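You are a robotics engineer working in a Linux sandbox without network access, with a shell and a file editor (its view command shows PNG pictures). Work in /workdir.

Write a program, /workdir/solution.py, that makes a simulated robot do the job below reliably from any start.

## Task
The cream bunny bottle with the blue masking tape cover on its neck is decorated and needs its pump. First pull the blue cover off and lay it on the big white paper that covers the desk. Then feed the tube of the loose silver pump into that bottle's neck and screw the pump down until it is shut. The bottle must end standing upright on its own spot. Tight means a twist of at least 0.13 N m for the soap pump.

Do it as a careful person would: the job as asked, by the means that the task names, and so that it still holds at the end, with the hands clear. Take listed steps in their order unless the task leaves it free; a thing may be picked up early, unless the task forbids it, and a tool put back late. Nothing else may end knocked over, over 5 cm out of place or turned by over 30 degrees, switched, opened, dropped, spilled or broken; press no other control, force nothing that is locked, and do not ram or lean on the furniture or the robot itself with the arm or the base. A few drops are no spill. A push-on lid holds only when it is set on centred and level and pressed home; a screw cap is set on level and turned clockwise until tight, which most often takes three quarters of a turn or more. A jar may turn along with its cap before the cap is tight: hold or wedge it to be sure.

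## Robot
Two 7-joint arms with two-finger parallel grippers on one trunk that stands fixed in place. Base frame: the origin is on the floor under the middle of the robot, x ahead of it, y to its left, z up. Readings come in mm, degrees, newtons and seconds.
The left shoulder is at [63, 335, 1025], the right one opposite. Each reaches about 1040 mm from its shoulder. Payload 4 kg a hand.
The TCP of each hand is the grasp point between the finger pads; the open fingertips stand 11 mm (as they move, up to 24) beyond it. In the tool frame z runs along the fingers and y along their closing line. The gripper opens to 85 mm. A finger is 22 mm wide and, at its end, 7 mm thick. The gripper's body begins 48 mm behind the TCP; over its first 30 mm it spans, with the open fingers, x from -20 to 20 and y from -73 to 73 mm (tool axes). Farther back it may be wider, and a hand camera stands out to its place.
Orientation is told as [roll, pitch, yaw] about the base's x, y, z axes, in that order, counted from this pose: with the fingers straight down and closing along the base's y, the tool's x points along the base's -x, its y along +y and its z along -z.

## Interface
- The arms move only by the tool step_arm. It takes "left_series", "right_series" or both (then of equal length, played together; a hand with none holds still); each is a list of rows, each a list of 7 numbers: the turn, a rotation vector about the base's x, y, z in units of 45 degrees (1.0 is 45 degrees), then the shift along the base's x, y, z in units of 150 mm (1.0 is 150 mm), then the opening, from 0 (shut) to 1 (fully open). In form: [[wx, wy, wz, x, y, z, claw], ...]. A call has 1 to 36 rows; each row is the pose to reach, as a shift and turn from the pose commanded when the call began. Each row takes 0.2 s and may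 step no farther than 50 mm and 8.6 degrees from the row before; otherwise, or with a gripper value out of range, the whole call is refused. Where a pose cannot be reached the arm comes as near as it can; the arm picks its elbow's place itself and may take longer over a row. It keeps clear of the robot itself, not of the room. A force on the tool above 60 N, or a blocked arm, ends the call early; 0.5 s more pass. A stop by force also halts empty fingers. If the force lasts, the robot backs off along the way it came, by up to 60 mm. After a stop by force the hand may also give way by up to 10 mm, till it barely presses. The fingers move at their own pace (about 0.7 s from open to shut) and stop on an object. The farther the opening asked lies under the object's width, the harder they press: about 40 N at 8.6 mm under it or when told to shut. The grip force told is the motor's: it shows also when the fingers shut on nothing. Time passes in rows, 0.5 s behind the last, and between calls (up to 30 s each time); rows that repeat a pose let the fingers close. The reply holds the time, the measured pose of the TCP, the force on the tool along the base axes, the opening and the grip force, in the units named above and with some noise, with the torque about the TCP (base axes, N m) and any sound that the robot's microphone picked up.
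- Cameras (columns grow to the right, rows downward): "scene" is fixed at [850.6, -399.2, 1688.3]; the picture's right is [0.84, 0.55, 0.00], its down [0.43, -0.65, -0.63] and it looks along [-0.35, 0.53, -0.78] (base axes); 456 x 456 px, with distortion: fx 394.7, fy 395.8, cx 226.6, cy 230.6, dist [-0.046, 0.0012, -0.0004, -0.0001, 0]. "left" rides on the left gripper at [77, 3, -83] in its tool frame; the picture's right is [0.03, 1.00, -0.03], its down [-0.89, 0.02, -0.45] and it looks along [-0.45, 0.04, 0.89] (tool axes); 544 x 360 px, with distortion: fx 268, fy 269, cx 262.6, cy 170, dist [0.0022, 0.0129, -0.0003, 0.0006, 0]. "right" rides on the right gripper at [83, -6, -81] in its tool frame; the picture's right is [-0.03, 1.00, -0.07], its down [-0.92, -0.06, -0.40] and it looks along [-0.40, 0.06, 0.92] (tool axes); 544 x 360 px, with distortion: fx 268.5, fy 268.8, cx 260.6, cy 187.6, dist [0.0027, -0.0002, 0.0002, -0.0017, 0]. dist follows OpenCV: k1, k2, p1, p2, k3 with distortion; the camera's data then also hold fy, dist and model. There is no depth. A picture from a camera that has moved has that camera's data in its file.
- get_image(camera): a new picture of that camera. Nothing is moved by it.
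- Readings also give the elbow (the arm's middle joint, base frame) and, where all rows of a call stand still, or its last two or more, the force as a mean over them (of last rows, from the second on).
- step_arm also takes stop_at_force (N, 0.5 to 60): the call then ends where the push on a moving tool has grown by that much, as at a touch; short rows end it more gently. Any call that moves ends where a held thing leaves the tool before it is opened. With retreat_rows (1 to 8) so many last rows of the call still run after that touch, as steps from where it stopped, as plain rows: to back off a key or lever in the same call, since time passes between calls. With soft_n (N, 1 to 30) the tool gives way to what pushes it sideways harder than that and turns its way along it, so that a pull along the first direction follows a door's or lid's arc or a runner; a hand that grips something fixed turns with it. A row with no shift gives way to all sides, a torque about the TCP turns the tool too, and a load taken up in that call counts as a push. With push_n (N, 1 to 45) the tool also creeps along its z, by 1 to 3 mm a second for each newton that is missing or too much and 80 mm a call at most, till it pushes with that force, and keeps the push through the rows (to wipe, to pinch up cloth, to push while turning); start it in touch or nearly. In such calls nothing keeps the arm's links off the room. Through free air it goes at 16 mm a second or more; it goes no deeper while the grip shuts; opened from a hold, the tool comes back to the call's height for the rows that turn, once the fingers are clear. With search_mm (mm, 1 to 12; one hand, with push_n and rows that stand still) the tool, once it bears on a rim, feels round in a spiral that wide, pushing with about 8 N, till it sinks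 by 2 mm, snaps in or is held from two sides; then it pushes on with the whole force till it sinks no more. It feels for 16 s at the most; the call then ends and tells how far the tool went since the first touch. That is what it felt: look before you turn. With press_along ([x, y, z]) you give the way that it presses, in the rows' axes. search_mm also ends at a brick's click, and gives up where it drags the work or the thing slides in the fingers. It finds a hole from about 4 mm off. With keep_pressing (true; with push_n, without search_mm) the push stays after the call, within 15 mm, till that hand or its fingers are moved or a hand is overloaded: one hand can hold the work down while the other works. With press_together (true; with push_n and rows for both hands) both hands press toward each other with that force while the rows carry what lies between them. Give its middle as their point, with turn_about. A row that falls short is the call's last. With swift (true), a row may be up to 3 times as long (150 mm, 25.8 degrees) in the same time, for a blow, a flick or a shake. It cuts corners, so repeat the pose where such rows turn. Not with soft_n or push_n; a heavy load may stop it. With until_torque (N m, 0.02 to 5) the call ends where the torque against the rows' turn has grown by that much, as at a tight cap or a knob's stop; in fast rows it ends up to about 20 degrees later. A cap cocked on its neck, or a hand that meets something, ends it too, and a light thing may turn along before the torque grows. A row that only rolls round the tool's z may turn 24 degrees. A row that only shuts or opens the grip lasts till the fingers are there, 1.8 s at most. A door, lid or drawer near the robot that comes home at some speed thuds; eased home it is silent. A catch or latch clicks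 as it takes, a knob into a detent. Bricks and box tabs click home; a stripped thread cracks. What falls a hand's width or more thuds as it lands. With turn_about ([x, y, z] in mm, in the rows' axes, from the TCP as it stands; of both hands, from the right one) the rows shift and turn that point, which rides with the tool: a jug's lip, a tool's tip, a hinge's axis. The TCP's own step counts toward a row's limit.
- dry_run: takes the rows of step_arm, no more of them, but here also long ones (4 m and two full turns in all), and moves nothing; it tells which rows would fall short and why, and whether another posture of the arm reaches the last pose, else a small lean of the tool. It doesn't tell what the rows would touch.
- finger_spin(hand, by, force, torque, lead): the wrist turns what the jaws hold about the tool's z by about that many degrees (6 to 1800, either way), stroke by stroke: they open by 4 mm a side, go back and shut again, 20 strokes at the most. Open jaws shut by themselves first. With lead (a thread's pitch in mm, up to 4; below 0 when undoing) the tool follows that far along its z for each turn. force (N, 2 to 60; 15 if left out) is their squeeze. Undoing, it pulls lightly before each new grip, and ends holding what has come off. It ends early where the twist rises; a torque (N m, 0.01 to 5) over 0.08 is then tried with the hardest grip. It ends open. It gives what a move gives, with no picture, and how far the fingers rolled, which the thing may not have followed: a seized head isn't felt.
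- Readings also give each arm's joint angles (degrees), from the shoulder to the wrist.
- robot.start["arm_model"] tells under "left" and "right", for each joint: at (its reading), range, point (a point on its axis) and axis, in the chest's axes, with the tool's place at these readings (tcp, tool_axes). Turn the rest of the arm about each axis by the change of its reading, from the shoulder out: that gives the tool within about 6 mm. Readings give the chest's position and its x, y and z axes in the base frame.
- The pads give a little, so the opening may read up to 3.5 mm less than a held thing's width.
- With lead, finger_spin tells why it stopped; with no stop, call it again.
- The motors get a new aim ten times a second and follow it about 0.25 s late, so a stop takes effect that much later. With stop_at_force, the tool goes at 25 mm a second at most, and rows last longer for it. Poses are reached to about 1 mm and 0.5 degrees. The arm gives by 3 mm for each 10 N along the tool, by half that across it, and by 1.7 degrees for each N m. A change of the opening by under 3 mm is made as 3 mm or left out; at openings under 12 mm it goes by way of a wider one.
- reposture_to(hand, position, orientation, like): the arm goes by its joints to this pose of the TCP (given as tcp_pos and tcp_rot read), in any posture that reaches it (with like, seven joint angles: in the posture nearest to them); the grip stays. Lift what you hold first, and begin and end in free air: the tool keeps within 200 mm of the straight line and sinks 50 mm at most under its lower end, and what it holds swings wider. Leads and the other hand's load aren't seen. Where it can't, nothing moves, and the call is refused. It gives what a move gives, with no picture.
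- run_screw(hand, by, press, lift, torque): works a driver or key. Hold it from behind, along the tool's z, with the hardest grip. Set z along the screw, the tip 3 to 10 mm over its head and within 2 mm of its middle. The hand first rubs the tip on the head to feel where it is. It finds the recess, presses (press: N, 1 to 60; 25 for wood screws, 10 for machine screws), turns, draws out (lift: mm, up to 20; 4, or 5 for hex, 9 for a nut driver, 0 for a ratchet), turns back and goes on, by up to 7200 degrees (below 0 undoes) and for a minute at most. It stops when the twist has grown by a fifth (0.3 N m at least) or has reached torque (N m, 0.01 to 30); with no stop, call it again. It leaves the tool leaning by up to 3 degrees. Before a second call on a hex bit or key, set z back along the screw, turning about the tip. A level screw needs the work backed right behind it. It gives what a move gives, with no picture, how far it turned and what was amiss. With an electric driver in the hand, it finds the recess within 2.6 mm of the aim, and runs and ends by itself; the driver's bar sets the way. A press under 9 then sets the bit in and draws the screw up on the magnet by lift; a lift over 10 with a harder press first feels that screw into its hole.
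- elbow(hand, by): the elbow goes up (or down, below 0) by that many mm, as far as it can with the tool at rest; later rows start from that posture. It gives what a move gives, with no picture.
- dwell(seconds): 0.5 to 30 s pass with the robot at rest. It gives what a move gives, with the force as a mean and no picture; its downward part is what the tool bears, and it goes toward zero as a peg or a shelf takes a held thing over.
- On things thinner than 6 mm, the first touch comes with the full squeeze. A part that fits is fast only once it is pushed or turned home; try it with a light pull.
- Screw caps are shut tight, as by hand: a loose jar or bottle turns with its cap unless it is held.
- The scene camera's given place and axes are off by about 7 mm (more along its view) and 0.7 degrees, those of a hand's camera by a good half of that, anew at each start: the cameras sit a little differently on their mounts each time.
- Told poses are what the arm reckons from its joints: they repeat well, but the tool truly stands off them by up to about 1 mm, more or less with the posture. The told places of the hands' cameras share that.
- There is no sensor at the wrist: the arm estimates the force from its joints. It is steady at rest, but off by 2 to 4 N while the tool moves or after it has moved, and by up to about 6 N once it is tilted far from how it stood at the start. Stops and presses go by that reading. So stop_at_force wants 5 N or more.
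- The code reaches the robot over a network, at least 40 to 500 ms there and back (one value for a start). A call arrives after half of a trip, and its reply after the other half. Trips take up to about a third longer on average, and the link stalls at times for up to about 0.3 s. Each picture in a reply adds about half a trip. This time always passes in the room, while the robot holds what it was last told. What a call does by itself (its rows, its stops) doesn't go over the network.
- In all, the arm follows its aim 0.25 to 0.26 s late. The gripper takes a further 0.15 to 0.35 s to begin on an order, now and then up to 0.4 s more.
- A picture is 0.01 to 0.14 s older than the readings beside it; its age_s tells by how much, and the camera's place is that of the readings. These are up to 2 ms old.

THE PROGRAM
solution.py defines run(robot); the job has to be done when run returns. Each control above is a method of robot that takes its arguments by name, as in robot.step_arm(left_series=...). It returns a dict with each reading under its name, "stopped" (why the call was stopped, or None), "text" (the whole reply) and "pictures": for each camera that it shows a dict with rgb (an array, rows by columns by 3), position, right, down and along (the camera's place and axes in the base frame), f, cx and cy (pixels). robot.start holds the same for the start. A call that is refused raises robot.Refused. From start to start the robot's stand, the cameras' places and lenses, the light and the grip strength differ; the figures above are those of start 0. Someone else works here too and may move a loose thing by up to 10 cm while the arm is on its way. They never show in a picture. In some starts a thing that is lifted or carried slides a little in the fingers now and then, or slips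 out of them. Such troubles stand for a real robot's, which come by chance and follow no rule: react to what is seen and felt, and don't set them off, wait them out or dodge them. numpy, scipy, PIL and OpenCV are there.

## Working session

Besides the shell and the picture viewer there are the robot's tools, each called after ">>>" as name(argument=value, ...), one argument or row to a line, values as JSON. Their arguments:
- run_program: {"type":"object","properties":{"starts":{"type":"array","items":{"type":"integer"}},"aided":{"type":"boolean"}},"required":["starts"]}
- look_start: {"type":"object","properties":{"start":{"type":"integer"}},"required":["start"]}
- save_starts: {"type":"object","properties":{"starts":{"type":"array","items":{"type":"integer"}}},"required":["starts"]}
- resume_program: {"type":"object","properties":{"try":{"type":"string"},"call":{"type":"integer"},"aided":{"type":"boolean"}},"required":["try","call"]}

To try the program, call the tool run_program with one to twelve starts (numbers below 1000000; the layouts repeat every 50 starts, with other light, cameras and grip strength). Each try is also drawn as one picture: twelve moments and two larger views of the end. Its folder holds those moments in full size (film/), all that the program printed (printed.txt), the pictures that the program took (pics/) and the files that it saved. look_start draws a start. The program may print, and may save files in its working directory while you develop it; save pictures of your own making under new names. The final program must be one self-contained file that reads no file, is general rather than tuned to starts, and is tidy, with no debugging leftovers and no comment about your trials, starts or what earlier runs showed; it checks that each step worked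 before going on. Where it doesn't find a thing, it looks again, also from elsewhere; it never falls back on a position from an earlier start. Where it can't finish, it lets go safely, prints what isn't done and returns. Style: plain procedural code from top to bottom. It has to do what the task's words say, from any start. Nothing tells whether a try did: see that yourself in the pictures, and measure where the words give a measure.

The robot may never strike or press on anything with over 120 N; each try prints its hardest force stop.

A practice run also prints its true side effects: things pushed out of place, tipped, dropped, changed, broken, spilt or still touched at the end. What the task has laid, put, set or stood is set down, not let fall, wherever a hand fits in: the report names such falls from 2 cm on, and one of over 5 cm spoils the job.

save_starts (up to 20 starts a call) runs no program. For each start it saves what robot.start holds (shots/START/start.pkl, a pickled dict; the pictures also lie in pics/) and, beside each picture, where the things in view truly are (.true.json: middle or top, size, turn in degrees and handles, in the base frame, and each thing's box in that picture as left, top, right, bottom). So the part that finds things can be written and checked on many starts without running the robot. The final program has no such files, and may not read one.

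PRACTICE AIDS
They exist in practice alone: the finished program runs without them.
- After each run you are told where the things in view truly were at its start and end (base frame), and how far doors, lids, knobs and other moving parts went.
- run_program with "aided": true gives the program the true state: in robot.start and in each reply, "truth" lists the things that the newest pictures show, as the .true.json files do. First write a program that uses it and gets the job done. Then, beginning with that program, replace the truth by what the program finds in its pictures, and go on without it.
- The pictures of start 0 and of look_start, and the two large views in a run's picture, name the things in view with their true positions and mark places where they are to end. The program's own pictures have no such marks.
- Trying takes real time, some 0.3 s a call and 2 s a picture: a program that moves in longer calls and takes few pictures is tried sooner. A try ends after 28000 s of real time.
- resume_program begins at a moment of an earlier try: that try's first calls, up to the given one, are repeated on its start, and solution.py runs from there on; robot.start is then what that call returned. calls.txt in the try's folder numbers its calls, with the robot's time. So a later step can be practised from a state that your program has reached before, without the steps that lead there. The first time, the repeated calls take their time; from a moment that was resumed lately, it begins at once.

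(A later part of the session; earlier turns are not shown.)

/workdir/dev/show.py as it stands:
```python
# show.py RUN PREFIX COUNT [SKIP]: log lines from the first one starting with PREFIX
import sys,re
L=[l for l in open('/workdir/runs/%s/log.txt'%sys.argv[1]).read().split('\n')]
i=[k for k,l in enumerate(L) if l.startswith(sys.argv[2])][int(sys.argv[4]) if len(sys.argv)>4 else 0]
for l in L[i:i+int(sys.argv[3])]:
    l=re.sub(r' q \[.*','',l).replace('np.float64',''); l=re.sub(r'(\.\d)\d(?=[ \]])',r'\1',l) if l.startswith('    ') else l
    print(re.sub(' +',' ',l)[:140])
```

>>> run_program(
  starts=[144,145,146,113,82,90,99,118,92,140,138,162],
  aided=true,
)

```text
start 144: the program ran to its end; ended at 572 s after 255 calls; force stops 0; side effects: none; picture: runs/044_start144/film.png
truly, at the start (base frame, mm): soap dispenser bottle middle [845.0, 51.0, 773.0], turned -90.0 degrees; frog money bank middle [644.0, 116.0, 757.0], turned -104.0 degrees; soap pump plunger middle [695.0, -126.0, 718.0], slid to -0.0 (shut 0.0, open 11.0); soap pump middle [779.0, -124.0, 718.0], turned -89.0 degrees
truly, at the end (base frame, mm): soap dispenser bottle middle [839.0, 52.0, 773.0], turned -93.0 degrees; soap pump plunger middle [847.0, 50.0, 870.0], slid to -0.0 (shut 0.0, open 11.0); frog money bank middle [644.0, 116.0, 757.0], turned -104.0 degrees; soap pump middle [839.0, 52.0, 786.0], turned 76.0 degrees
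truly, parts that move: soap pump plunger slides from 0 (shut) to 11 (open) mm: -0 at the start, -0 to -0 on the way, -0 at the end; ink pad lid turns from 0 (shut) to 180 (open) degrees: 180 at the start, 180 to 180 on the way, 180 at the end
The pump is shut after 364 degrees, with 1.93 N m.
Done.

start 145: the program ran to its end; ended at 510 s after 223 calls; force stops 0; side effects: none; picture: runs/044_start145/film.png
truly, at the start (base frame, mm): soap dispenser bottle middle [773.0, 107.0, 878.0], turned -88.0 degrees; soap pump plunger middle [604.0, -105.0, 814.0], slid to -0.0 (shut 0.0, open 13.0); soap pump middle [702.0, -102.0, 814.0], turned -88.0 degrees; masking tape cover middle [773.0, 107.0, 952.0], turned -88.0 degrees; flat paintbrush middle [658.0, 326.0, 802.0], turned -41.0 degrees
truly, at the end (base frame, mm): soap dispenser bottle middle [770.0, 108.0, 879.0], turned -90.0 degrees; soap pump plunger middle [779.0, 104.0, 991.0], slid to -0.0 (shut 0.0, open 13.0); soap pump middle [770.0, 108.0, 893.0], turned 68.0 degrees
truly, parts that move: soap pump plunger slides from 0 (shut) to 13 (open) mm: -0 at the start, -0 to -0 on the way, -0 at the end; butterfly box lid turns from 0 (shut) to 100 (open) degrees: -0 at the start, -0 to -0 on the way, -0 at the end
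The pump is shut after 363 degrees, with 1.82 N m.
Done.

start 146: the program ran to its end; ended at 461 s after 230 calls; force stops 0; side effects: none; picture: runs/044_start146/film.png
truly, at the start (base frame, mm): soap dispenser bottle middle [774.0, 101.0, 887.0], turned -86.0 degrees; wood stain jar lid middle [508.0, -272.0, 931.0], turned 18.0 degrees; wood stain jar middle [508.0, -272.0, 871.0], turned 18.0 degrees; soap pump plunger middle [615.0, -114.0, 823.0], slid to -0.0 (shut 0.0, open 13.0); soap pump middle [711.0, -108.0, 823.0], turned -86.0 degrees
truly, at the end (base frame, mm): soap dispenser bottle middle [773.0, 99.0, 887.0], turned -87.0 degrees; wood stain jar lid middle [508.0, -272.0, 931.0], turned 18.0 degrees; soap pump plunger middle [782.0, 97.0, 997.0], slid to -0.0 (shut 0.0, open 13.0); soap pump middle [773.0, 99.0, 901.0], turned 79.0 degrees; wood stain jar middle [508.0, -272.0, 871.0], turned 18.0 degrees
truly, parts that move: soap pump plunger slides from 0 (shut) to 13 (open) mm: -0 at the start, -0 to -0 on the way, -0 at the end; ink pad lid turns from 0 (shut) to 180 (open) degrees: 180 at the start, 180 to 180 on the way, 180 at the end
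The pump is shut after 362 degrees, with 1.04 N m.
Done.

start 113: the program ran to its end; ended at 438 s after 212 calls; force stops 0; side effects: none; picture: runs/044_start113/film.png
truly, at the start (base frame, mm): soap dispenser bottle middle [767.0, 54.0, 884.0], turned -94.0 degrees; masking tape cover middle [767.0, 54.0, 956.0], turned -94.0 degrees; soap pump plunger middle [581.0, -136.0, 820.0], slid to -0.0 (shut 0.0, open 13.0)
truly, at the end (base frame, mm): soap dispenser bottle middle [766.0, 53.0, 884.0], turned -94.0 degrees; soap pump plunger middle [775.0, 51.0, 994.0], slid to -0.0 (shut 0.0, open 13.0); soap pump middle [766.0, 53.0, 898.0], turned 79.0 degrees
truly, parts that move: soap pump plunger slides from 0 (shut) to 13 (open) mm: -0 at the start, -0 to -0 on the way, -0 at the end; ink pad lid turns from 0 (shut) to 180 (open) degrees: 180 at the start, 180 to 180 on the way, 180 at the end
The pump is shut after 361 degrees, with 0.98 N m.
Done.

start 82: the program ran to its end; ended at 489 s after 233 calls; force stops 0; side effects: none; picture: runs/044_start82/film.png
truly, at the start (base frame, mm): soap dispenser bottle middle [846.0, 19.0, 895.0], turned -95.0 degrees; glitter jar lid middle [597.0, -10.0, 939.0], turned 129.0 degrees; glitter jar middle [597.0, -10.0, 879.0], turned 129.0 degrees; soap pump plunger middle [653.0, -175.0, 830.0], slid to -0.0 (shut 0.0, open 13.0); kitchen roll middle [714.0, -339.0, 938.0], turned -159.0 degrees; soap pump middle [751.0, -185.0, 830.0], turned -95.0 degrees
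truly, at the end (base frame, mm): soap dispenser bottle middle [846.0, 19.0, 895.0], turned -96.0 degrees; glitter jar lid middle [597.0, -10.0, 939.0], turned 129.0 degrees; kitchen roll middle [714.0, -339.0, 938.0], turned -159.0 degrees; soap pump plunger middle [853.0, 13.0, 1009.0], slid to -0.0 (shut 0.0, open 13.0); soap pump middle [846.0, 19.0, 910.0], turned 48.0 degrees; glitter jar middle [597.0, -10.0, 879.0], turned 129.0 degrees
truly, parts that move: soap pump plunger slides from 0 (shut) to 13 (open) mm: -0 at the start, -0 to -0 on the way, -0 at the end; ink pad lid turns from 0 (shut) to 180 (open) degrees: 180 at the start, 180 to 180 on the way, 180 at the end
The pump is shut after 367 degrees, with 1.71 N m.
Done.

start 90: the program ran to its end; ended at 725 s after 313 calls; force stops 0; side effects: none; picture: runs/044_start90/film.png
truly, at the start (base frame, mm): soap dispenser bottle middle [786.0, 72.0, 871.0], turned -94.0 degrees; kitchen roll middle [545.0, -319.0, 912.0], turned -35.0 degrees; glitter jar lid middle [580.0, 68.0, 913.0], turned 66.0 degrees; soap pump plunger middle [604.0, -116.0, 809.0], slid to -0.0 (shut 0.0, open 12.0); glitter jar middle [580.0, 68.0, 855.0], turned 66.0 degrees; wood stain jar lid middle [699.0, 213.0, 917.0], turned 91.0 degrees; soap pump middle [699.0, -122.0, 809.0], turned -93.0 degrees; wood stain jar middle [700.0, 213.0, 858.0], turned 91.0 degrees; masking tape cover middle [786.0, 72.0, 942.0], turned -94.0 degrees
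truly, at the end (base frame, mm): soap dispenser bottle middle [786.0, 71.0, 871.0], turned -94.0 degrees; glitter jar lid middle [580.0, 68.0, 913.0], turned 66.0 degrees; wood stain jar lid middle [700.0, 227.0, 917.0], turned 91.0 degrees; kitchen roll middle [556.0, -332.0, 912.0], turned -49.0 degrees; soap pump plunger middle [795.0, 71.0, 980.0], slid to -0.0 (shut 0.0, open 12.0); glitter jar middle [580.0, 68.0, 855.0], turned 66.0 degrees; soap pump middle [786.0, 71.0, 886.0], turned 91.0 degrees; wood stain jar middle [701.0, 227.0, 858.0], turned 91.0 degrees
truly, parts that move: soap pump plunger slides from 0 (shut) to 12 (open) mm: -0 at the start, -0 to -0 on the way, -0 at the end
The pump is shut after 361 degrees, with 1.03 N m.
Done.

start 99: the program ran to its end; ended at 647 s after 279 calls; force stops 0; side effects: none; picture: runs/044_start99/film.png
truly, at the start (base frame, mm): soap dispenser bottle middle [769.0, 45.0, 771.0], turned -93.0 degrees; frog money bank middle [612.0, 216.0, 752.0], turned 151.0 degrees; masking tape cover middle [769.0, 45.0, 836.0], turned -93.0 degrees; soap pump plunger middle [606.0, -127.0, 715.0], slid to -0.0 (shut 0.0, open 11.0); soap pump middle [692.0, -132.0, 715.0], turned -92.0 degrees; flat paintbrush middle [772.0, 241.0, 705.0], turned -33.0 degrees; funnel middle [768.0, -324.0, 759.0], turned 27.0 degrees
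truly, at the end (base frame, mm): soap dispenser bottle middle [767.0, 40.0, 771.0], turned -98.0 degrees; soap pump plunger middle [775.0, 37.0, 870.0], slid to -0.0 (shut 0.0, open 11.0); frog money bank middle [612.0, 216.0, 752.0], turned 151.0 degrees; soap pump middle [767.0, 40.0, 785.0], turned 69.0 degrees
truly, parts that move: soap pump plunger slides from 0 (shut) to 11 (open) mm: -0 at the start, -0 to -0 on the way, -0 at the end; ink pad lid turns from 0 (shut) to 180 (open) degrees: 180 at the start, 180 to 180 on the way, 180 at the end
Trying again, as the cover did not come off in the fingers
The pump is shut after 365 degrees, with 0.82 N m.
Done.

start 118: the program ran to its end; ended at 592 s after 242 calls; force stops 0; side effects: none; picture: runs/044_start118/film.png
truly, at the start (base frame, mm): soap dispenser bottle middle [817.0, 77.0, 878.0], turned -93.0 degrees; frog money bank middle [559.0, -307.0, 852.0], turned -105.0 degrees; soap pump plunger middle [634.0, -116.0, 814.0], slid to -0.0 (shut 0.0, open 13.0); soap pump middle [730.0, -122.0, 815.0], turned -93.0 degrees; masking tape cover middle [817.0, 77.0, 950.0], turned -93.0 degrees
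truly, at the end (base frame, mm): soap dispenser bottle middle [812.0, 76.0, 878.0], turned -95.0 degrees; soap pump plunger middle [821.0, 75.0, 988.0], slid to -0.0 (shut 0.0, open 13.0); soap pump middle [812.0, 76.0, 892.0], turned 81.0 degrees; frog money bank middle [559.0, -307.0, 852.0], turned -105.0 degrees
truly, parts that move: soap pump plunger slides from 0 (shut) to 13 (open) mm: -0 at the start, -0 to -0 on the way, -0 at the end; ink pad lid turns from 0 (shut) to 180 (open) degrees: 180 at the start, 180 to 180 on the way, 180 at the end
The pump is shut after 362 degrees, with 0.92 N m.
Done.

start 92: the program ran to its end; ended at 419 s after 225 calls; force stops 0; side effects: none; picture: runs/044_start92/film.png
truly, at the start (base frame, mm): soap dispenser bottle middle [755.0, 76.0, 866.0], turned -89.0 degrees; wood stain jar lid middle [595.0, 65.0, 908.0], turned 173.0 degrees; wood stain jar middle [595.0, 65.0, 850.0], turned 173.0 degrees; soap pump plunger middle [588.0, -129.0, 803.0], slid to -0.0 (shut 0.0, open 12.0); soap pump middle [684.0, -128.0, 803.0], turned -89.0 degrees; masking tape cover middle [755.0, 76.0, 937.0], turned -89.0 degrees; flat paintbrush middle [718.0, 213.0, 792.0], turned -39.0 degrees
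truly, at the end (base frame, mm): soap dispenser bottle middle [754.0, 75.0, 866.0], turned -89.0 degrees; wood stain jar lid middle [595.0, 65.0, 908.0], turned 173.0 degrees; soap pump plunger middle [777.0, 70.0, 983.0], slid to -0.0 (shut 0.0, open 12.0); soap pump middle [744.0, 75.0, 894.0], turned 62.0 degrees; wood stain jar middle [595.0, 65.0, 850.0], turned 173.0 degrees
truly, parts that move: soap pump plunger slides from 0 (shut) to 12 (open) mm: -0 at the start, -0 to -0 on the way, -0 at the end
Trying again, as the cover did not come off in the fingers
Trying again, as the pump is not to be seen on the neck
Trying again, as the pump is not to be seen on the neck
Stopped, as the pump is not to be seen on the neck. Not done: screwing the pump shut; leaving the bottle upright on its spot; the last check of the cover.

start 140: the program ran to its end; ended at 564 s after 270 calls; force stops 0; side effects: none; picture: runs/044_start140/film.png
truly, at the start (base frame, mm): soap dispenser bottle middle [786.0, 72.0, 871.0], turned -94.0 degrees; kitchen roll middle [545.0, -319.0, 912.0], turned -35.0 degrees; glitter jar lid middle [616.0, 69.0, 913.0], turned 66.0 degrees; wood stain jar lid middle [678.0, 214.0, 917.0], turned 91.0 degrees; soap pump plunger middle [604.0, -116.0, 809.0], slid to -0.0 (shut 0.0, open 12.0); soap pump middle [699.0, -122.0, 809.0], turned -93.0 degrees; glitter jar middle [616.0, 69.0, 855.0], turned 66.0 degrees; wood stain jar middle [678.0, 214.0, 857.0], turned 91.0 degrees; masking tape cover middle [786.0, 72.0, 942.0], turned -94.0 degrees
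truly, at the end (base frame, mm): soap dispenser bottle middle [788.0, 74.0, 871.0], turned -94.0 degrees; wood stain jar lid middle [676.0, 214.0, 917.0], turned 91.0 degrees; glitter jar lid middle [616.0, 69.0, 913.0], turned 66.0 degrees; kitchen roll middle [545.0, -319.0, 912.0], turned -35.0 degrees; soap pump plunger middle [796.0, 69.0, 980.0], slid to -0.0 (shut 0.0, open 12.0); wood stain jar middle [676.0, 214.0, 857.0], turned 91.0 degrees; soap pump middle [788.0, 74.0, 886.0], turned 56.0 degrees; glitter jar middle [616.0, 69.0, 855.0], turned 66.0 degrees
truly, parts that move: soap pump plunger slides from 0 (shut) to 12 (open) mm: -0 at the start, -0 to -0 on the way, -0 at the end
The pump is shut after 360 degrees, with 1.30 N m.
Done.

start 138: the program ran to its end; ended at 464 s after 232 calls; force stops 0; side effects: none; picture: runs/044_start138/film.png
truly, at the start (base frame, mm): soap dispenser bottle middle [803.0, 12.0, 892.0], turned -96.0 degrees; soap pump plunger middle [608.0, -174.0, 828.0], slid to -0.0 (shut 0.0, open 13.0); soap pump middle [705.0, -185.0, 828.0], turned -96.0 degrees; masking tape cover middle [803.0, 12.0, 965.0], turned -96.0 degrees
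truly, at the end (base frame, mm): soap dispenser bottle middle [803.0, 13.0, 892.0], turned -97.0 degrees; soap pump plunger middle [812.0, 10.0, 1003.0], slid to -0.0 (shut 0.0, open 13.0); soap pump middle [803.0, 13.0, 907.0], turned 75.0 degrees
truly, parts that move: soap pump plunger slides from 0 (shut) to 13 (open) mm: -0 at the start, -0 to -0 on the way, -0 at the end; butterfly box lid turns from 0 (shut) to 100 (open) degrees: -0 at the start, -0 to -0 on the way, -0 at the end; ink pad lid turns from 0 (shut) to 180 (open) degrees: 180 at the start, 180 to 180 on the way, 180 at the end
The pump is shut after 361 degrees, with 1.36 N m.
Done.

start 162: the program ran to its end; ended at 495 s after 249 calls; force stops 0; side effects: none; picture: runs/044_start162/film.png
truly, at the start (base frame, mm): soap dispenser bottle middle [782.0, 25.0, 787.0], turned -94.0 degrees; funnel middle [498.0, -357.0, 773.0], turned -60.0 degrees; soap pump plunger middle [617.0, -145.0, 730.0], slid to -0.0 (shut 0.0, open 11.0); masking tape cover middle [782.0, 25.0, 851.0], turned -94.0 degrees; soap pump middle [702.0, -150.0, 731.0], turned -93.0 degrees; flat paintbrush middle [699.0, 197.0, 720.0], turned 32.0 degrees; wooden stir stick middle [822.0, -333.0, 718.0], turned -31.0 degrees
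truly, at the end (base frame, mm): soap dispenser bottle middle [780.0, 24.0, 787.0], turned -95.0 degrees; soap pump plunger middle [789.0, 21.0, 885.0], slid to -0.0 (shut 0.0, open 11.0); soap pump middle [780.0, 24.0, 800.0], turned 71.0 degrees; funnel middle [498.0, -357.0, 773.0], turned -60.0 degrees
truly, parts that move: soap pump plunger slides from 0 (shut) to 11 (open) mm: -0 at the start, -0 to -0 on the way, -0 at the end; ink pad lid turns from 0 (shut) to 180 (open) degrees: 180 at the start, 180 to 180 on the way, 180 at the end
The pump is shut after 364 degrees, with 0.87 N m.
Done.
```

```bash
cd /workdir; python3 dev/show.py 044_start92 "tube off" 110 | grep -v "view" | cut -c1-170; grep -E "^(held|depth|standing|mouth|reread|STROKE|stroke)" runs/044_start92/log.txt | cut -c1-230
```

```text
tube off 1.98
 r 293.5 [ -1.8 -7.4 205.2] az 81.3 pt 21.6 F [1.9, 3.2, 2.6] M 0.1 gap 33.5 0 40.3
held before | err [1.14 0.29 0.34] axis err [ 0.64 0.28 -0. ] yaw 104.0 tilt 1 h 181.4 pl -0.0 btilt 0 byaw -89.0
held [-4.88 1.38 9.7 ] [-6.05 1.09 8.19] [0.34 0.36 0.36] | err [ 0.58 -1.47 -0.2 ] axis err [ 0.99 2.98 -0.06] yaw 104.0 tilt 1 h 181.4 pl 
 r 295.7 [ -1.7 -4.9 195.3] az 81.0 pt 19.2 F [3.5, 2.4, 2.5] M 0.2 gap 33.5 0 39.8
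 r 300.6 [ -0.8 -5.5 170.6] az 81.0 pt 19.3 F [0.9, 1.9, 3.0] M -0.1 gap 33.5 0 40.1
 ! stopped in row 22 (right hand): the force on the tool changed by as much as was asked; the commanded pose now lies on the row's line, as 
depth [0.71 0.15 5.44]
 r 317.8 [ -0.8 -4.7 170.4] az 80.9 pt 18.7 F [-0.9, 2.3, 8.8] M -0.0 gap 33.5 0 40.0
 ! the right tool went since the first touch: [0.8, 0.3, 0.1]
depth [0.75 0.96 5.31] | err [ 0.29 -2.12 -0.64] axis err [0.66 2.47 0.07] yaw 104.0 tilt 3 h 151.6 pl -0.0 btilt 0 byaw -89.0
depth [0.75 0.96 5.31]
 r 334.7 [ -1.1 -4.7 170.2] az 79.4 pt 18.8 F [-1.8, 1.6, 10.1] M -0.1 gap 33.5 0 40.5
 ! the right tool went since the first touch: [-0.3, 0.0, -0.2]
depth [0.6 0.9 5.12] | err [ 1.13 -1.19 -0.85] axis err [0.73 2.55 0.07] yaw 102.0 tilt 3 h 151.6 pl -0.0 btilt 0 byaw -88.0
 r 338.7 [ -1.0 -6.2 170.4] az 66.0 pt 18.7 F [2.1, -0.8, 10.6] M 0.0 gap 33.5 0 39.5
turned 13.4 -0.3 0.06 [0.6, 1.1, 0.0] 39.5
 r 341.7 [ -2.6 -5.2 170.5] az 51.6 pt 18.5 F [0.9, -1.6, 12.4] M 0.0 gap 33.5 0 40.2
turned 27.89 -0.32 0.01 [0.8, 0.9, -0.2] 40.2
 r 345.1 [ -3.3 -4.2 170.4] az 37.2 pt 18.7 F [4.0, -1.1, 13.0] M 0.0 gap 33.5 0 40.0
turned 42.26 -0.31 0.02 [0.3, 1.9, 0.0] 40.0
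 r 347.1 [ -3.4 -4.3 170.4] az 37.2 pt 18.7 F [4.4, 1.6, 4.1] M -0.1 gap 48.4 48.1 0.0
 r 348.9 [-66.3 -48.8 178.9] az 37.1 pt 20.1 F [3.3, 0.7, 3.8] M -0.1 gap 48.4 48.1 0.0
 r 351.9 [-12.2 -81.7 186.7] az 81.0 pt 20.3 F [2.6, 2.4, 3.5] M 0.1 gap 48.4 48.1 0.0
standing [ 6.58 -1.05 7.14] 0.29 0.64 16.28 | err [ 3.3 -1.45 3.81] axis err [-14.54 1.54 2.13] yaw 62.0 tilt 16 h 148.8 pl -0.0 btilt 0 bya
standing [ 6.58 -1.72 7.81] 0.29 0.64 17.21 | err [ 3.29 -2.12 4.47] axis err [-14.63 1.63 2.13] yaw 62.0 tilt 16 h 148.8 pl -0.0 btilt 0 by
standing [ 6.61 -1.88 7.94] 0.29 0.64 17.29 | err [ 3.33 -2.28 4.6 ] axis err [-14.67 1.59 2.13] yaw 62.0 tilt 16 h 148.8 pl -0.0 btilt 0 by
TROUBLE the pump is not to be seen on the neck
 r 354.5 [-12.2 -81.5 187.1] az 80.7 pt 20.2 F [2.0, 2.4, 3.9] M 0.0 gap 55.5 55 0.0
 r 356.1 [ -20.3 -132.7 206.2] az 80.8 pt 20.2 F [1.8, 2.2, 2.6] M 0.0 gap 55.5 55 0.0
 r 357.5 [ -20.3 -132.8 329.0] az 80.8 pt 20.4 F [2.2, 1.5, 2.0] M 0.2 gap 55.5 55 0.0
 l 359.8 [-3.0 12.1 20.7] az -79.9 pt 27.1 F [-1.5, -1.0, 0.3] M -0.2 gap 70.1 69.7 0.1
 l 361.2 [-2.9 12.2 20.7] az -79.9 pt 27.1 F [-1.4, -1.0, 0.4] M -0.2 gap 74.1 74.1 0.0
 l 362.2 [-3.0 12.3 22.9] az -79.9 pt 27.1 F [-0.8, -1.6, 0.4] M -0.2 gap 74.1 74.1 0.1
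 l 364.0 [-2.2 12.0 22.7] az -79.8 pt 27.0 F [-1.6, -0.3, -1.2] M -0.1 gap 65.1 0 41.6
 l 364.8 [-2.2 12.0 22.7] az -79.9 pt 27.0 F [-1.9, -0.1, -1.1] M -0.1 gap 65.1 0 41.0
 r 366.4 [ -20.2 -132.5 329.1] az 80.8 pt 20.2 F [2.0, 1.6, 1.8] M 0.1 gap 48.4 48.1 0.0
 r 368.2 [-13.6 -91.8 329.9] az 81.1 pt 20.2 F [2.3, 1.1, 1.8] M 0.1 gap 48.4 48.1 0.1
 r 369.7 [-14.0 -91.7 188.7] az 80.8 pt 19.6 F [2.8, 2.2, 2.6] M 0.2 gap 48.4 48.1 0.0
 r 370.5 [-11.4 -82.0 186.4] az 81.3 pt 20.2 F [1.7, 1.4, 2.3] M 0.0 gap 48.4 48.1 0.0
 r 373.5 [-12.4 -81.6 187.6] az 80.8 pt 20.2 F [2.9, 1.3, 1.8] M 0.1 gap 48.4 48.1 0.1
standing [ 7.42 -1.68 7.15] 0.3 0.66 17.54 | err [ 3.13 -2.09 3.82] axis err [-14.5 1.9 2.12] yaw 62.0 tilt 16 h 148.8 pl -0.0 btilt 0 byaw 
standing [ 7.79 -2.71 7.92] 0.3 0.66 18.59 | err [ 3.51 -3.11 4.58] axis err [-15.3 1.91 2.13] yaw 62.0 tilt 16 h 148.8 pl -0.0 btilt 0 byaw
standing [ 7.72 -3.58 8.84] 0.3 0.65 19.21 | err [ 3.44 -3.98 5.5 ] axis err [-15.5 1.8 2.13] yaw 62.0 tilt 16 h 148.8 pl -0.0 btilt 0 byaw 
TROUBLE the pump is not to be seen on the neck
 r 376.4 [-12.4 -81.6 187.6] az 80.8 pt 20.2 F [2.8, 1.4, 1.8] M 0.1 gap 55.5 55 0.1
 r 378.3 [ -20.8 -132.5 206.6] az 80.7 pt 20.2 F [4.0, 2.3, 1.7] M 0.0 gap 55.5 55 0.0
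 r 379.7 [ -20.6 -132.1 329.9] az 80.6 pt 20.3 F [1.9, 3.2, 2.2] M 0.0 gap 55.5 55 0.1
 l 381.1 [-2.1 12.1 22.7] az -80.3 pt 27.0 F [-2.1, -0.3, -1.1] M -0.0 gap 69.8 69.1 0.0
 l 382.7 [-2.1 12.2 22.7] az -80.3 pt 27.0 F [-2.3, -0.4, -1.2] M -0.0 gap 73.5 73.8 0.0
 l 383.5 [-2.3 12.2 22.6] az -79.8 pt 27.0 F [-1.1, -1.2, -0.3] M -0.1 gap 73.5 73.8 0.1
 l 385.3 [-2.2 12.4 22.8] az -79.8 pt 26.9 F [-1.5, -1.1, 0.1] M -0.0 gap 65.1 0 41.8
 l 386.1 [-2.3 11.9 22.8] az -79.8 pt 27.0 F [-0.7, -0.3, -0.7] M -0.1 gap 65.1 0 41.8
 r 387.7 [ -20.4 -132.2 329.8] az 80.6 pt 20.1 F [2.0, 3.2, 1.8] M 0.0 gap 48.4 48.1 0.1
 r 388.6 [-13.0 -91.7 329.8] az 81.1 pt 20.2 F [3.6, 2.3, 1.9] M 0.2 gap 48.4 48.1 0.1
 r 390.0 [-14.2 -91.5 190.3] az 81.1 pt 19.6 F [1.7, 3.0, 2.5] M -0.0 gap 48.4 48.1 0.0
 r 390.8 [-11.9 -82.2 185.8] az 81.0 pt 20.4 F [2.7, 0.9, 1.8] M 0.2 gap 48.4 48.1 0.0
 r 393.8 [-11.8 -81.7 186.3] az 80.9 pt 19.8 F [4.0, 1.4, 1.9] M 0.3 gap 48.4 48.1 0.0
standing [ 7.06 -1.28 5.85] 0.28 0.64 16.44 | err [ 2.78 -0.68 2.51] axis err [-15.09 1.75 2.13] yaw 62.0 tilt 16 h 148.8 pl -0.0 btilt 0 by
standing [ 7.09 -2.31 6.75] 0.28 0.64 16.99 | err [ 2.8 -1.71 3.41] axis err [-15.3 1.6 2.13] yaw 62.0 tilt 16 h 148.8 pl -0.0 btilt 0 byaw 
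standing [ 7.08 -2.44 6.87] 0.29 0.63 17.53 | err [ 2.8 -1.85 3.53] axis err [-15.32 1.74 2.13] yaw 62.0 tilt 16 h 148.8 pl -0.0 btilt 0 bya
 r 396.7 [-11.8 -81.7 186.3] az 81.0 pt 19.8 F [3.9, 1.4, 1.8] M 0.3 gap 55.5 55 0.2
 r 398.3 [ -20.8 -132.9 205.6] az 81.0 pt 19.8 F [3.0, 1.3, 3.0] M 0.2 gap 55.5 55 0.0
 r 399.8 [ -20.1 -132.4 329.2] az 80.9 pt 19.9 F [1.6, 3.0, 2.3] M 0.0 gap 55.5 55 0.0
 l 401.2 [-2.4 11.6 22.7] az -79.8 pt 26.9 F [-0.8, -1.0, -0.8] M -0.1 gap 69.8 69.1 0.0
 l 402.8 [-2.4 11.6 22.7] az -79.9 pt 26.9 F [-0.8, -1.0, -0.8] M -0.1 gap 73.5 73.8 0.1
 l 404.3 [-2.4 11.7 22.7] az -79.9 pt 26.9 F [-0.9, -1.2, -0.7] M -0.1 gap 85.2 85 0.1
 l 406.1 [-11.4 60.4 47.5] az -79.8 pt 26.9 F [-1.0, -2.2, 0.0] M -0.2 gap 85.2 85 0.0
 l 407.4 [-11.3 59.7 189.1] az -79.8 pt 27.1 F [-2.2, -0.4, -0.6] M -0.1 gap 85.2 85 0.1
 l 408.8 [-11.4 60.0 330.5] az -79.9 pt 27.2 F [-0.8, -0.8, 0.1] M -0.1 gap 85.2 85 0.0
 r 412.1 [-138.2 -138.8 450.3] az 68.9 pt 46.3 F [2.4, 2.5, 1.6] M -0.1 gap 55.5 55 0.0
 r 414.6 [-239.8 -220.2 449.9] az 29.9 pt 50.0 F [3.0, 1.4, 3.4] M -0.3 gap 55.5 55 0.1
 l 418.6 [-240.7 140.2 450.4] az -29.8 pt 50.0 F [-1.0, -2.1, 1.6] M -0.2 gap 85.2 85 0.0
end 418.6 755.8

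stroke 81 36 0 [  31.   26.   28.   30.   33.   33.   32.   27.   23.   17.    9.    3.    0.    0.    0.    0.    0.    0.    0.    0.    0.    0.    0.    0.    0.    0.    0.    0.  513. 1048. 1581. 2112.]
mouth [ 0.36 -0.2  -0.86] 0.68 | err [ 1.92  0.03 -1.14] tilt 0
held before | err [0.69 3.8  0.39] axis err [0.79 1.74 0.03] yaw 100.0 tilt 2 h 292.9 pl -0.0 btilt 0 byaw -89.0
held [-3.55  0.   14.05] [-4.51  1.07 12.21] [0.45 0.46 0.47] | err [1.44 1.61 0.12] axis err [ 0.5  -1.25 -0.05] yaw 100.0 tilt 2 h 292.9 pl -0.0 btilt 0 byaw -89.0
held before | err [ 0.87  0.61 -0.52] axis err [ 0.52 -1.07  0.01] yaw 99.0 tilt 1 h 289.2 pl -0.0 btilt 0 byaw -89.0
held [-4.51  1.07 12.21] [-4.64  1.53 10.81] [0.45 0.45 0.44] | err [ 1.11 -0.78 -0.08] axis err [ 0.75  0.54 -0.02] yaw 99.0 tilt 1 h 289.2 pl -0.0 btilt 0 byaw -89.0
held before | err [1.8  1.45 0.23] axis err [ 0.8   0.63 -0.  ] yaw 104.0 tilt 1 h 236.2 pl -0.0 btilt 0 byaw -89.0
held [-4.64  1.53 10.81] [-4.88  1.38  9.7 ] [0.48 0.49 0.49] | err [1.47 0.36 0.42] axis err [ 0.77  0.36 -0.  ] yaw 104.0 tilt 1 h 236.2 pl -0.0 btilt 0 byaw -89.0
held before | err [1.14 0.29 0.34] axis err [ 0.64  0.28 -0.  ] yaw 104.0 tilt 1 h 181.4 pl -0.0 btilt 0 byaw -89.0
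held [-4.88  1.38  9.7 ] [-6.05  1.09  8.19] [0.34 0.36 0.36] | err [ 0.58 -1.47 -0.2 ] axis err [ 0.99  2.98 -0.06] yaw 104.0 tilt 1 h 181.4 pl -0.0 btilt 0 byaw -89.0
depth [0.71 0.15 5.44]
depth [0.75 0.96 5.31] | err [ 0.29 -2.12 -0.64] axis err [0.66 2.47 0.07] yaw 104.0 tilt 3 h 151.6 pl -0.0 btilt 0 byaw -89.0
depth [0.75 0.96 5.31]
depth [0.6  0.9  5.12] | err [ 1.13 -1.19 -0.85] axis err [0.73 2.55 0.07] yaw 102.0 tilt 3 h 151.6 pl -0.0 btilt 0 byaw -88.0
standing [ 6.58 -1.05  7.14] 0.29 0.64 16.28 | err [ 3.3  -1.45  3.81] axis err [-14.54   1.54   2.13] yaw 62.0 tilt 16 h 148.8 pl -0.0 btilt 0 byaw -89.0
standing [ 6.58 -1.72  7.81] 0.29 0.64 17.21 | err [ 3.29 -2.12  4.47] axis err [-14.63   1.63   2.13] yaw 62.0 tilt 16 h 148.8 pl -0.0 btilt 0 byaw -89.0
standing [ 6.61 -1.88  7.94] 0.29 0.64 17.29 | err [ 3.33 -2.28  4.6 ] axis err [-14.67   1.59   2.13] yaw 62.0 tilt 16 h 148.8 pl -0.0 btilt 0 byaw -89.0
standing [ 7.42 -1.68  7.15] 0.3 0.66 17.54 | err [ 3.13 -2.09  3.82] axis err [-14.5    1.9    2.12] yaw 62.0 tilt 16 h 148.8 pl -0.0 btilt 0 byaw -89.0
standing [ 7.79 -2.71  7.92] 0.3 0.66 18.59 | err [ 3.51 -3.11  4.58] axis err [-15.3    1.91   2.13] yaw 62.0 tilt 16 h 148.8 pl -0.0 btilt 0 byaw -89.0
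standing [ 7.72 -3.58  8.84] 0.3 0.65 19.21 | err [ 3.44 -3.98  5.5 ] axis err [-15.5    1.8    2.13] yaw 62.0 tilt 16 h 148.8 pl -0.0 btilt 0 byaw -89.0
standing [ 7.06 -1.28  5.85] 0.28 0.64 16.44 | err [ 2.78 -0.68  2.51] axis err [-15.09   1.75   2.13] yaw 62.0 tilt 16 h 148.8 pl -0.0 btilt 0 byaw -89.0
standing [ 7.09 -2.31  6.75] 0.28 0.64 16.99 | err [ 2.8  -1.71  3.41] axis err [-15.3    1.6    2.13] yaw 62.0 tilt 16 h 148.8 pl -0.0 btilt 0 byaw -89.0
standing [ 7.08 -2.44  6.87] 0.29 0.63 17.53 | err [ 2.8  -1.85  3.53] axis err [-15.32   1.74   2.13] yaw 62.0 tilt 16 h 148.8 pl -0.0 btilt 0 byaw -89.0
```

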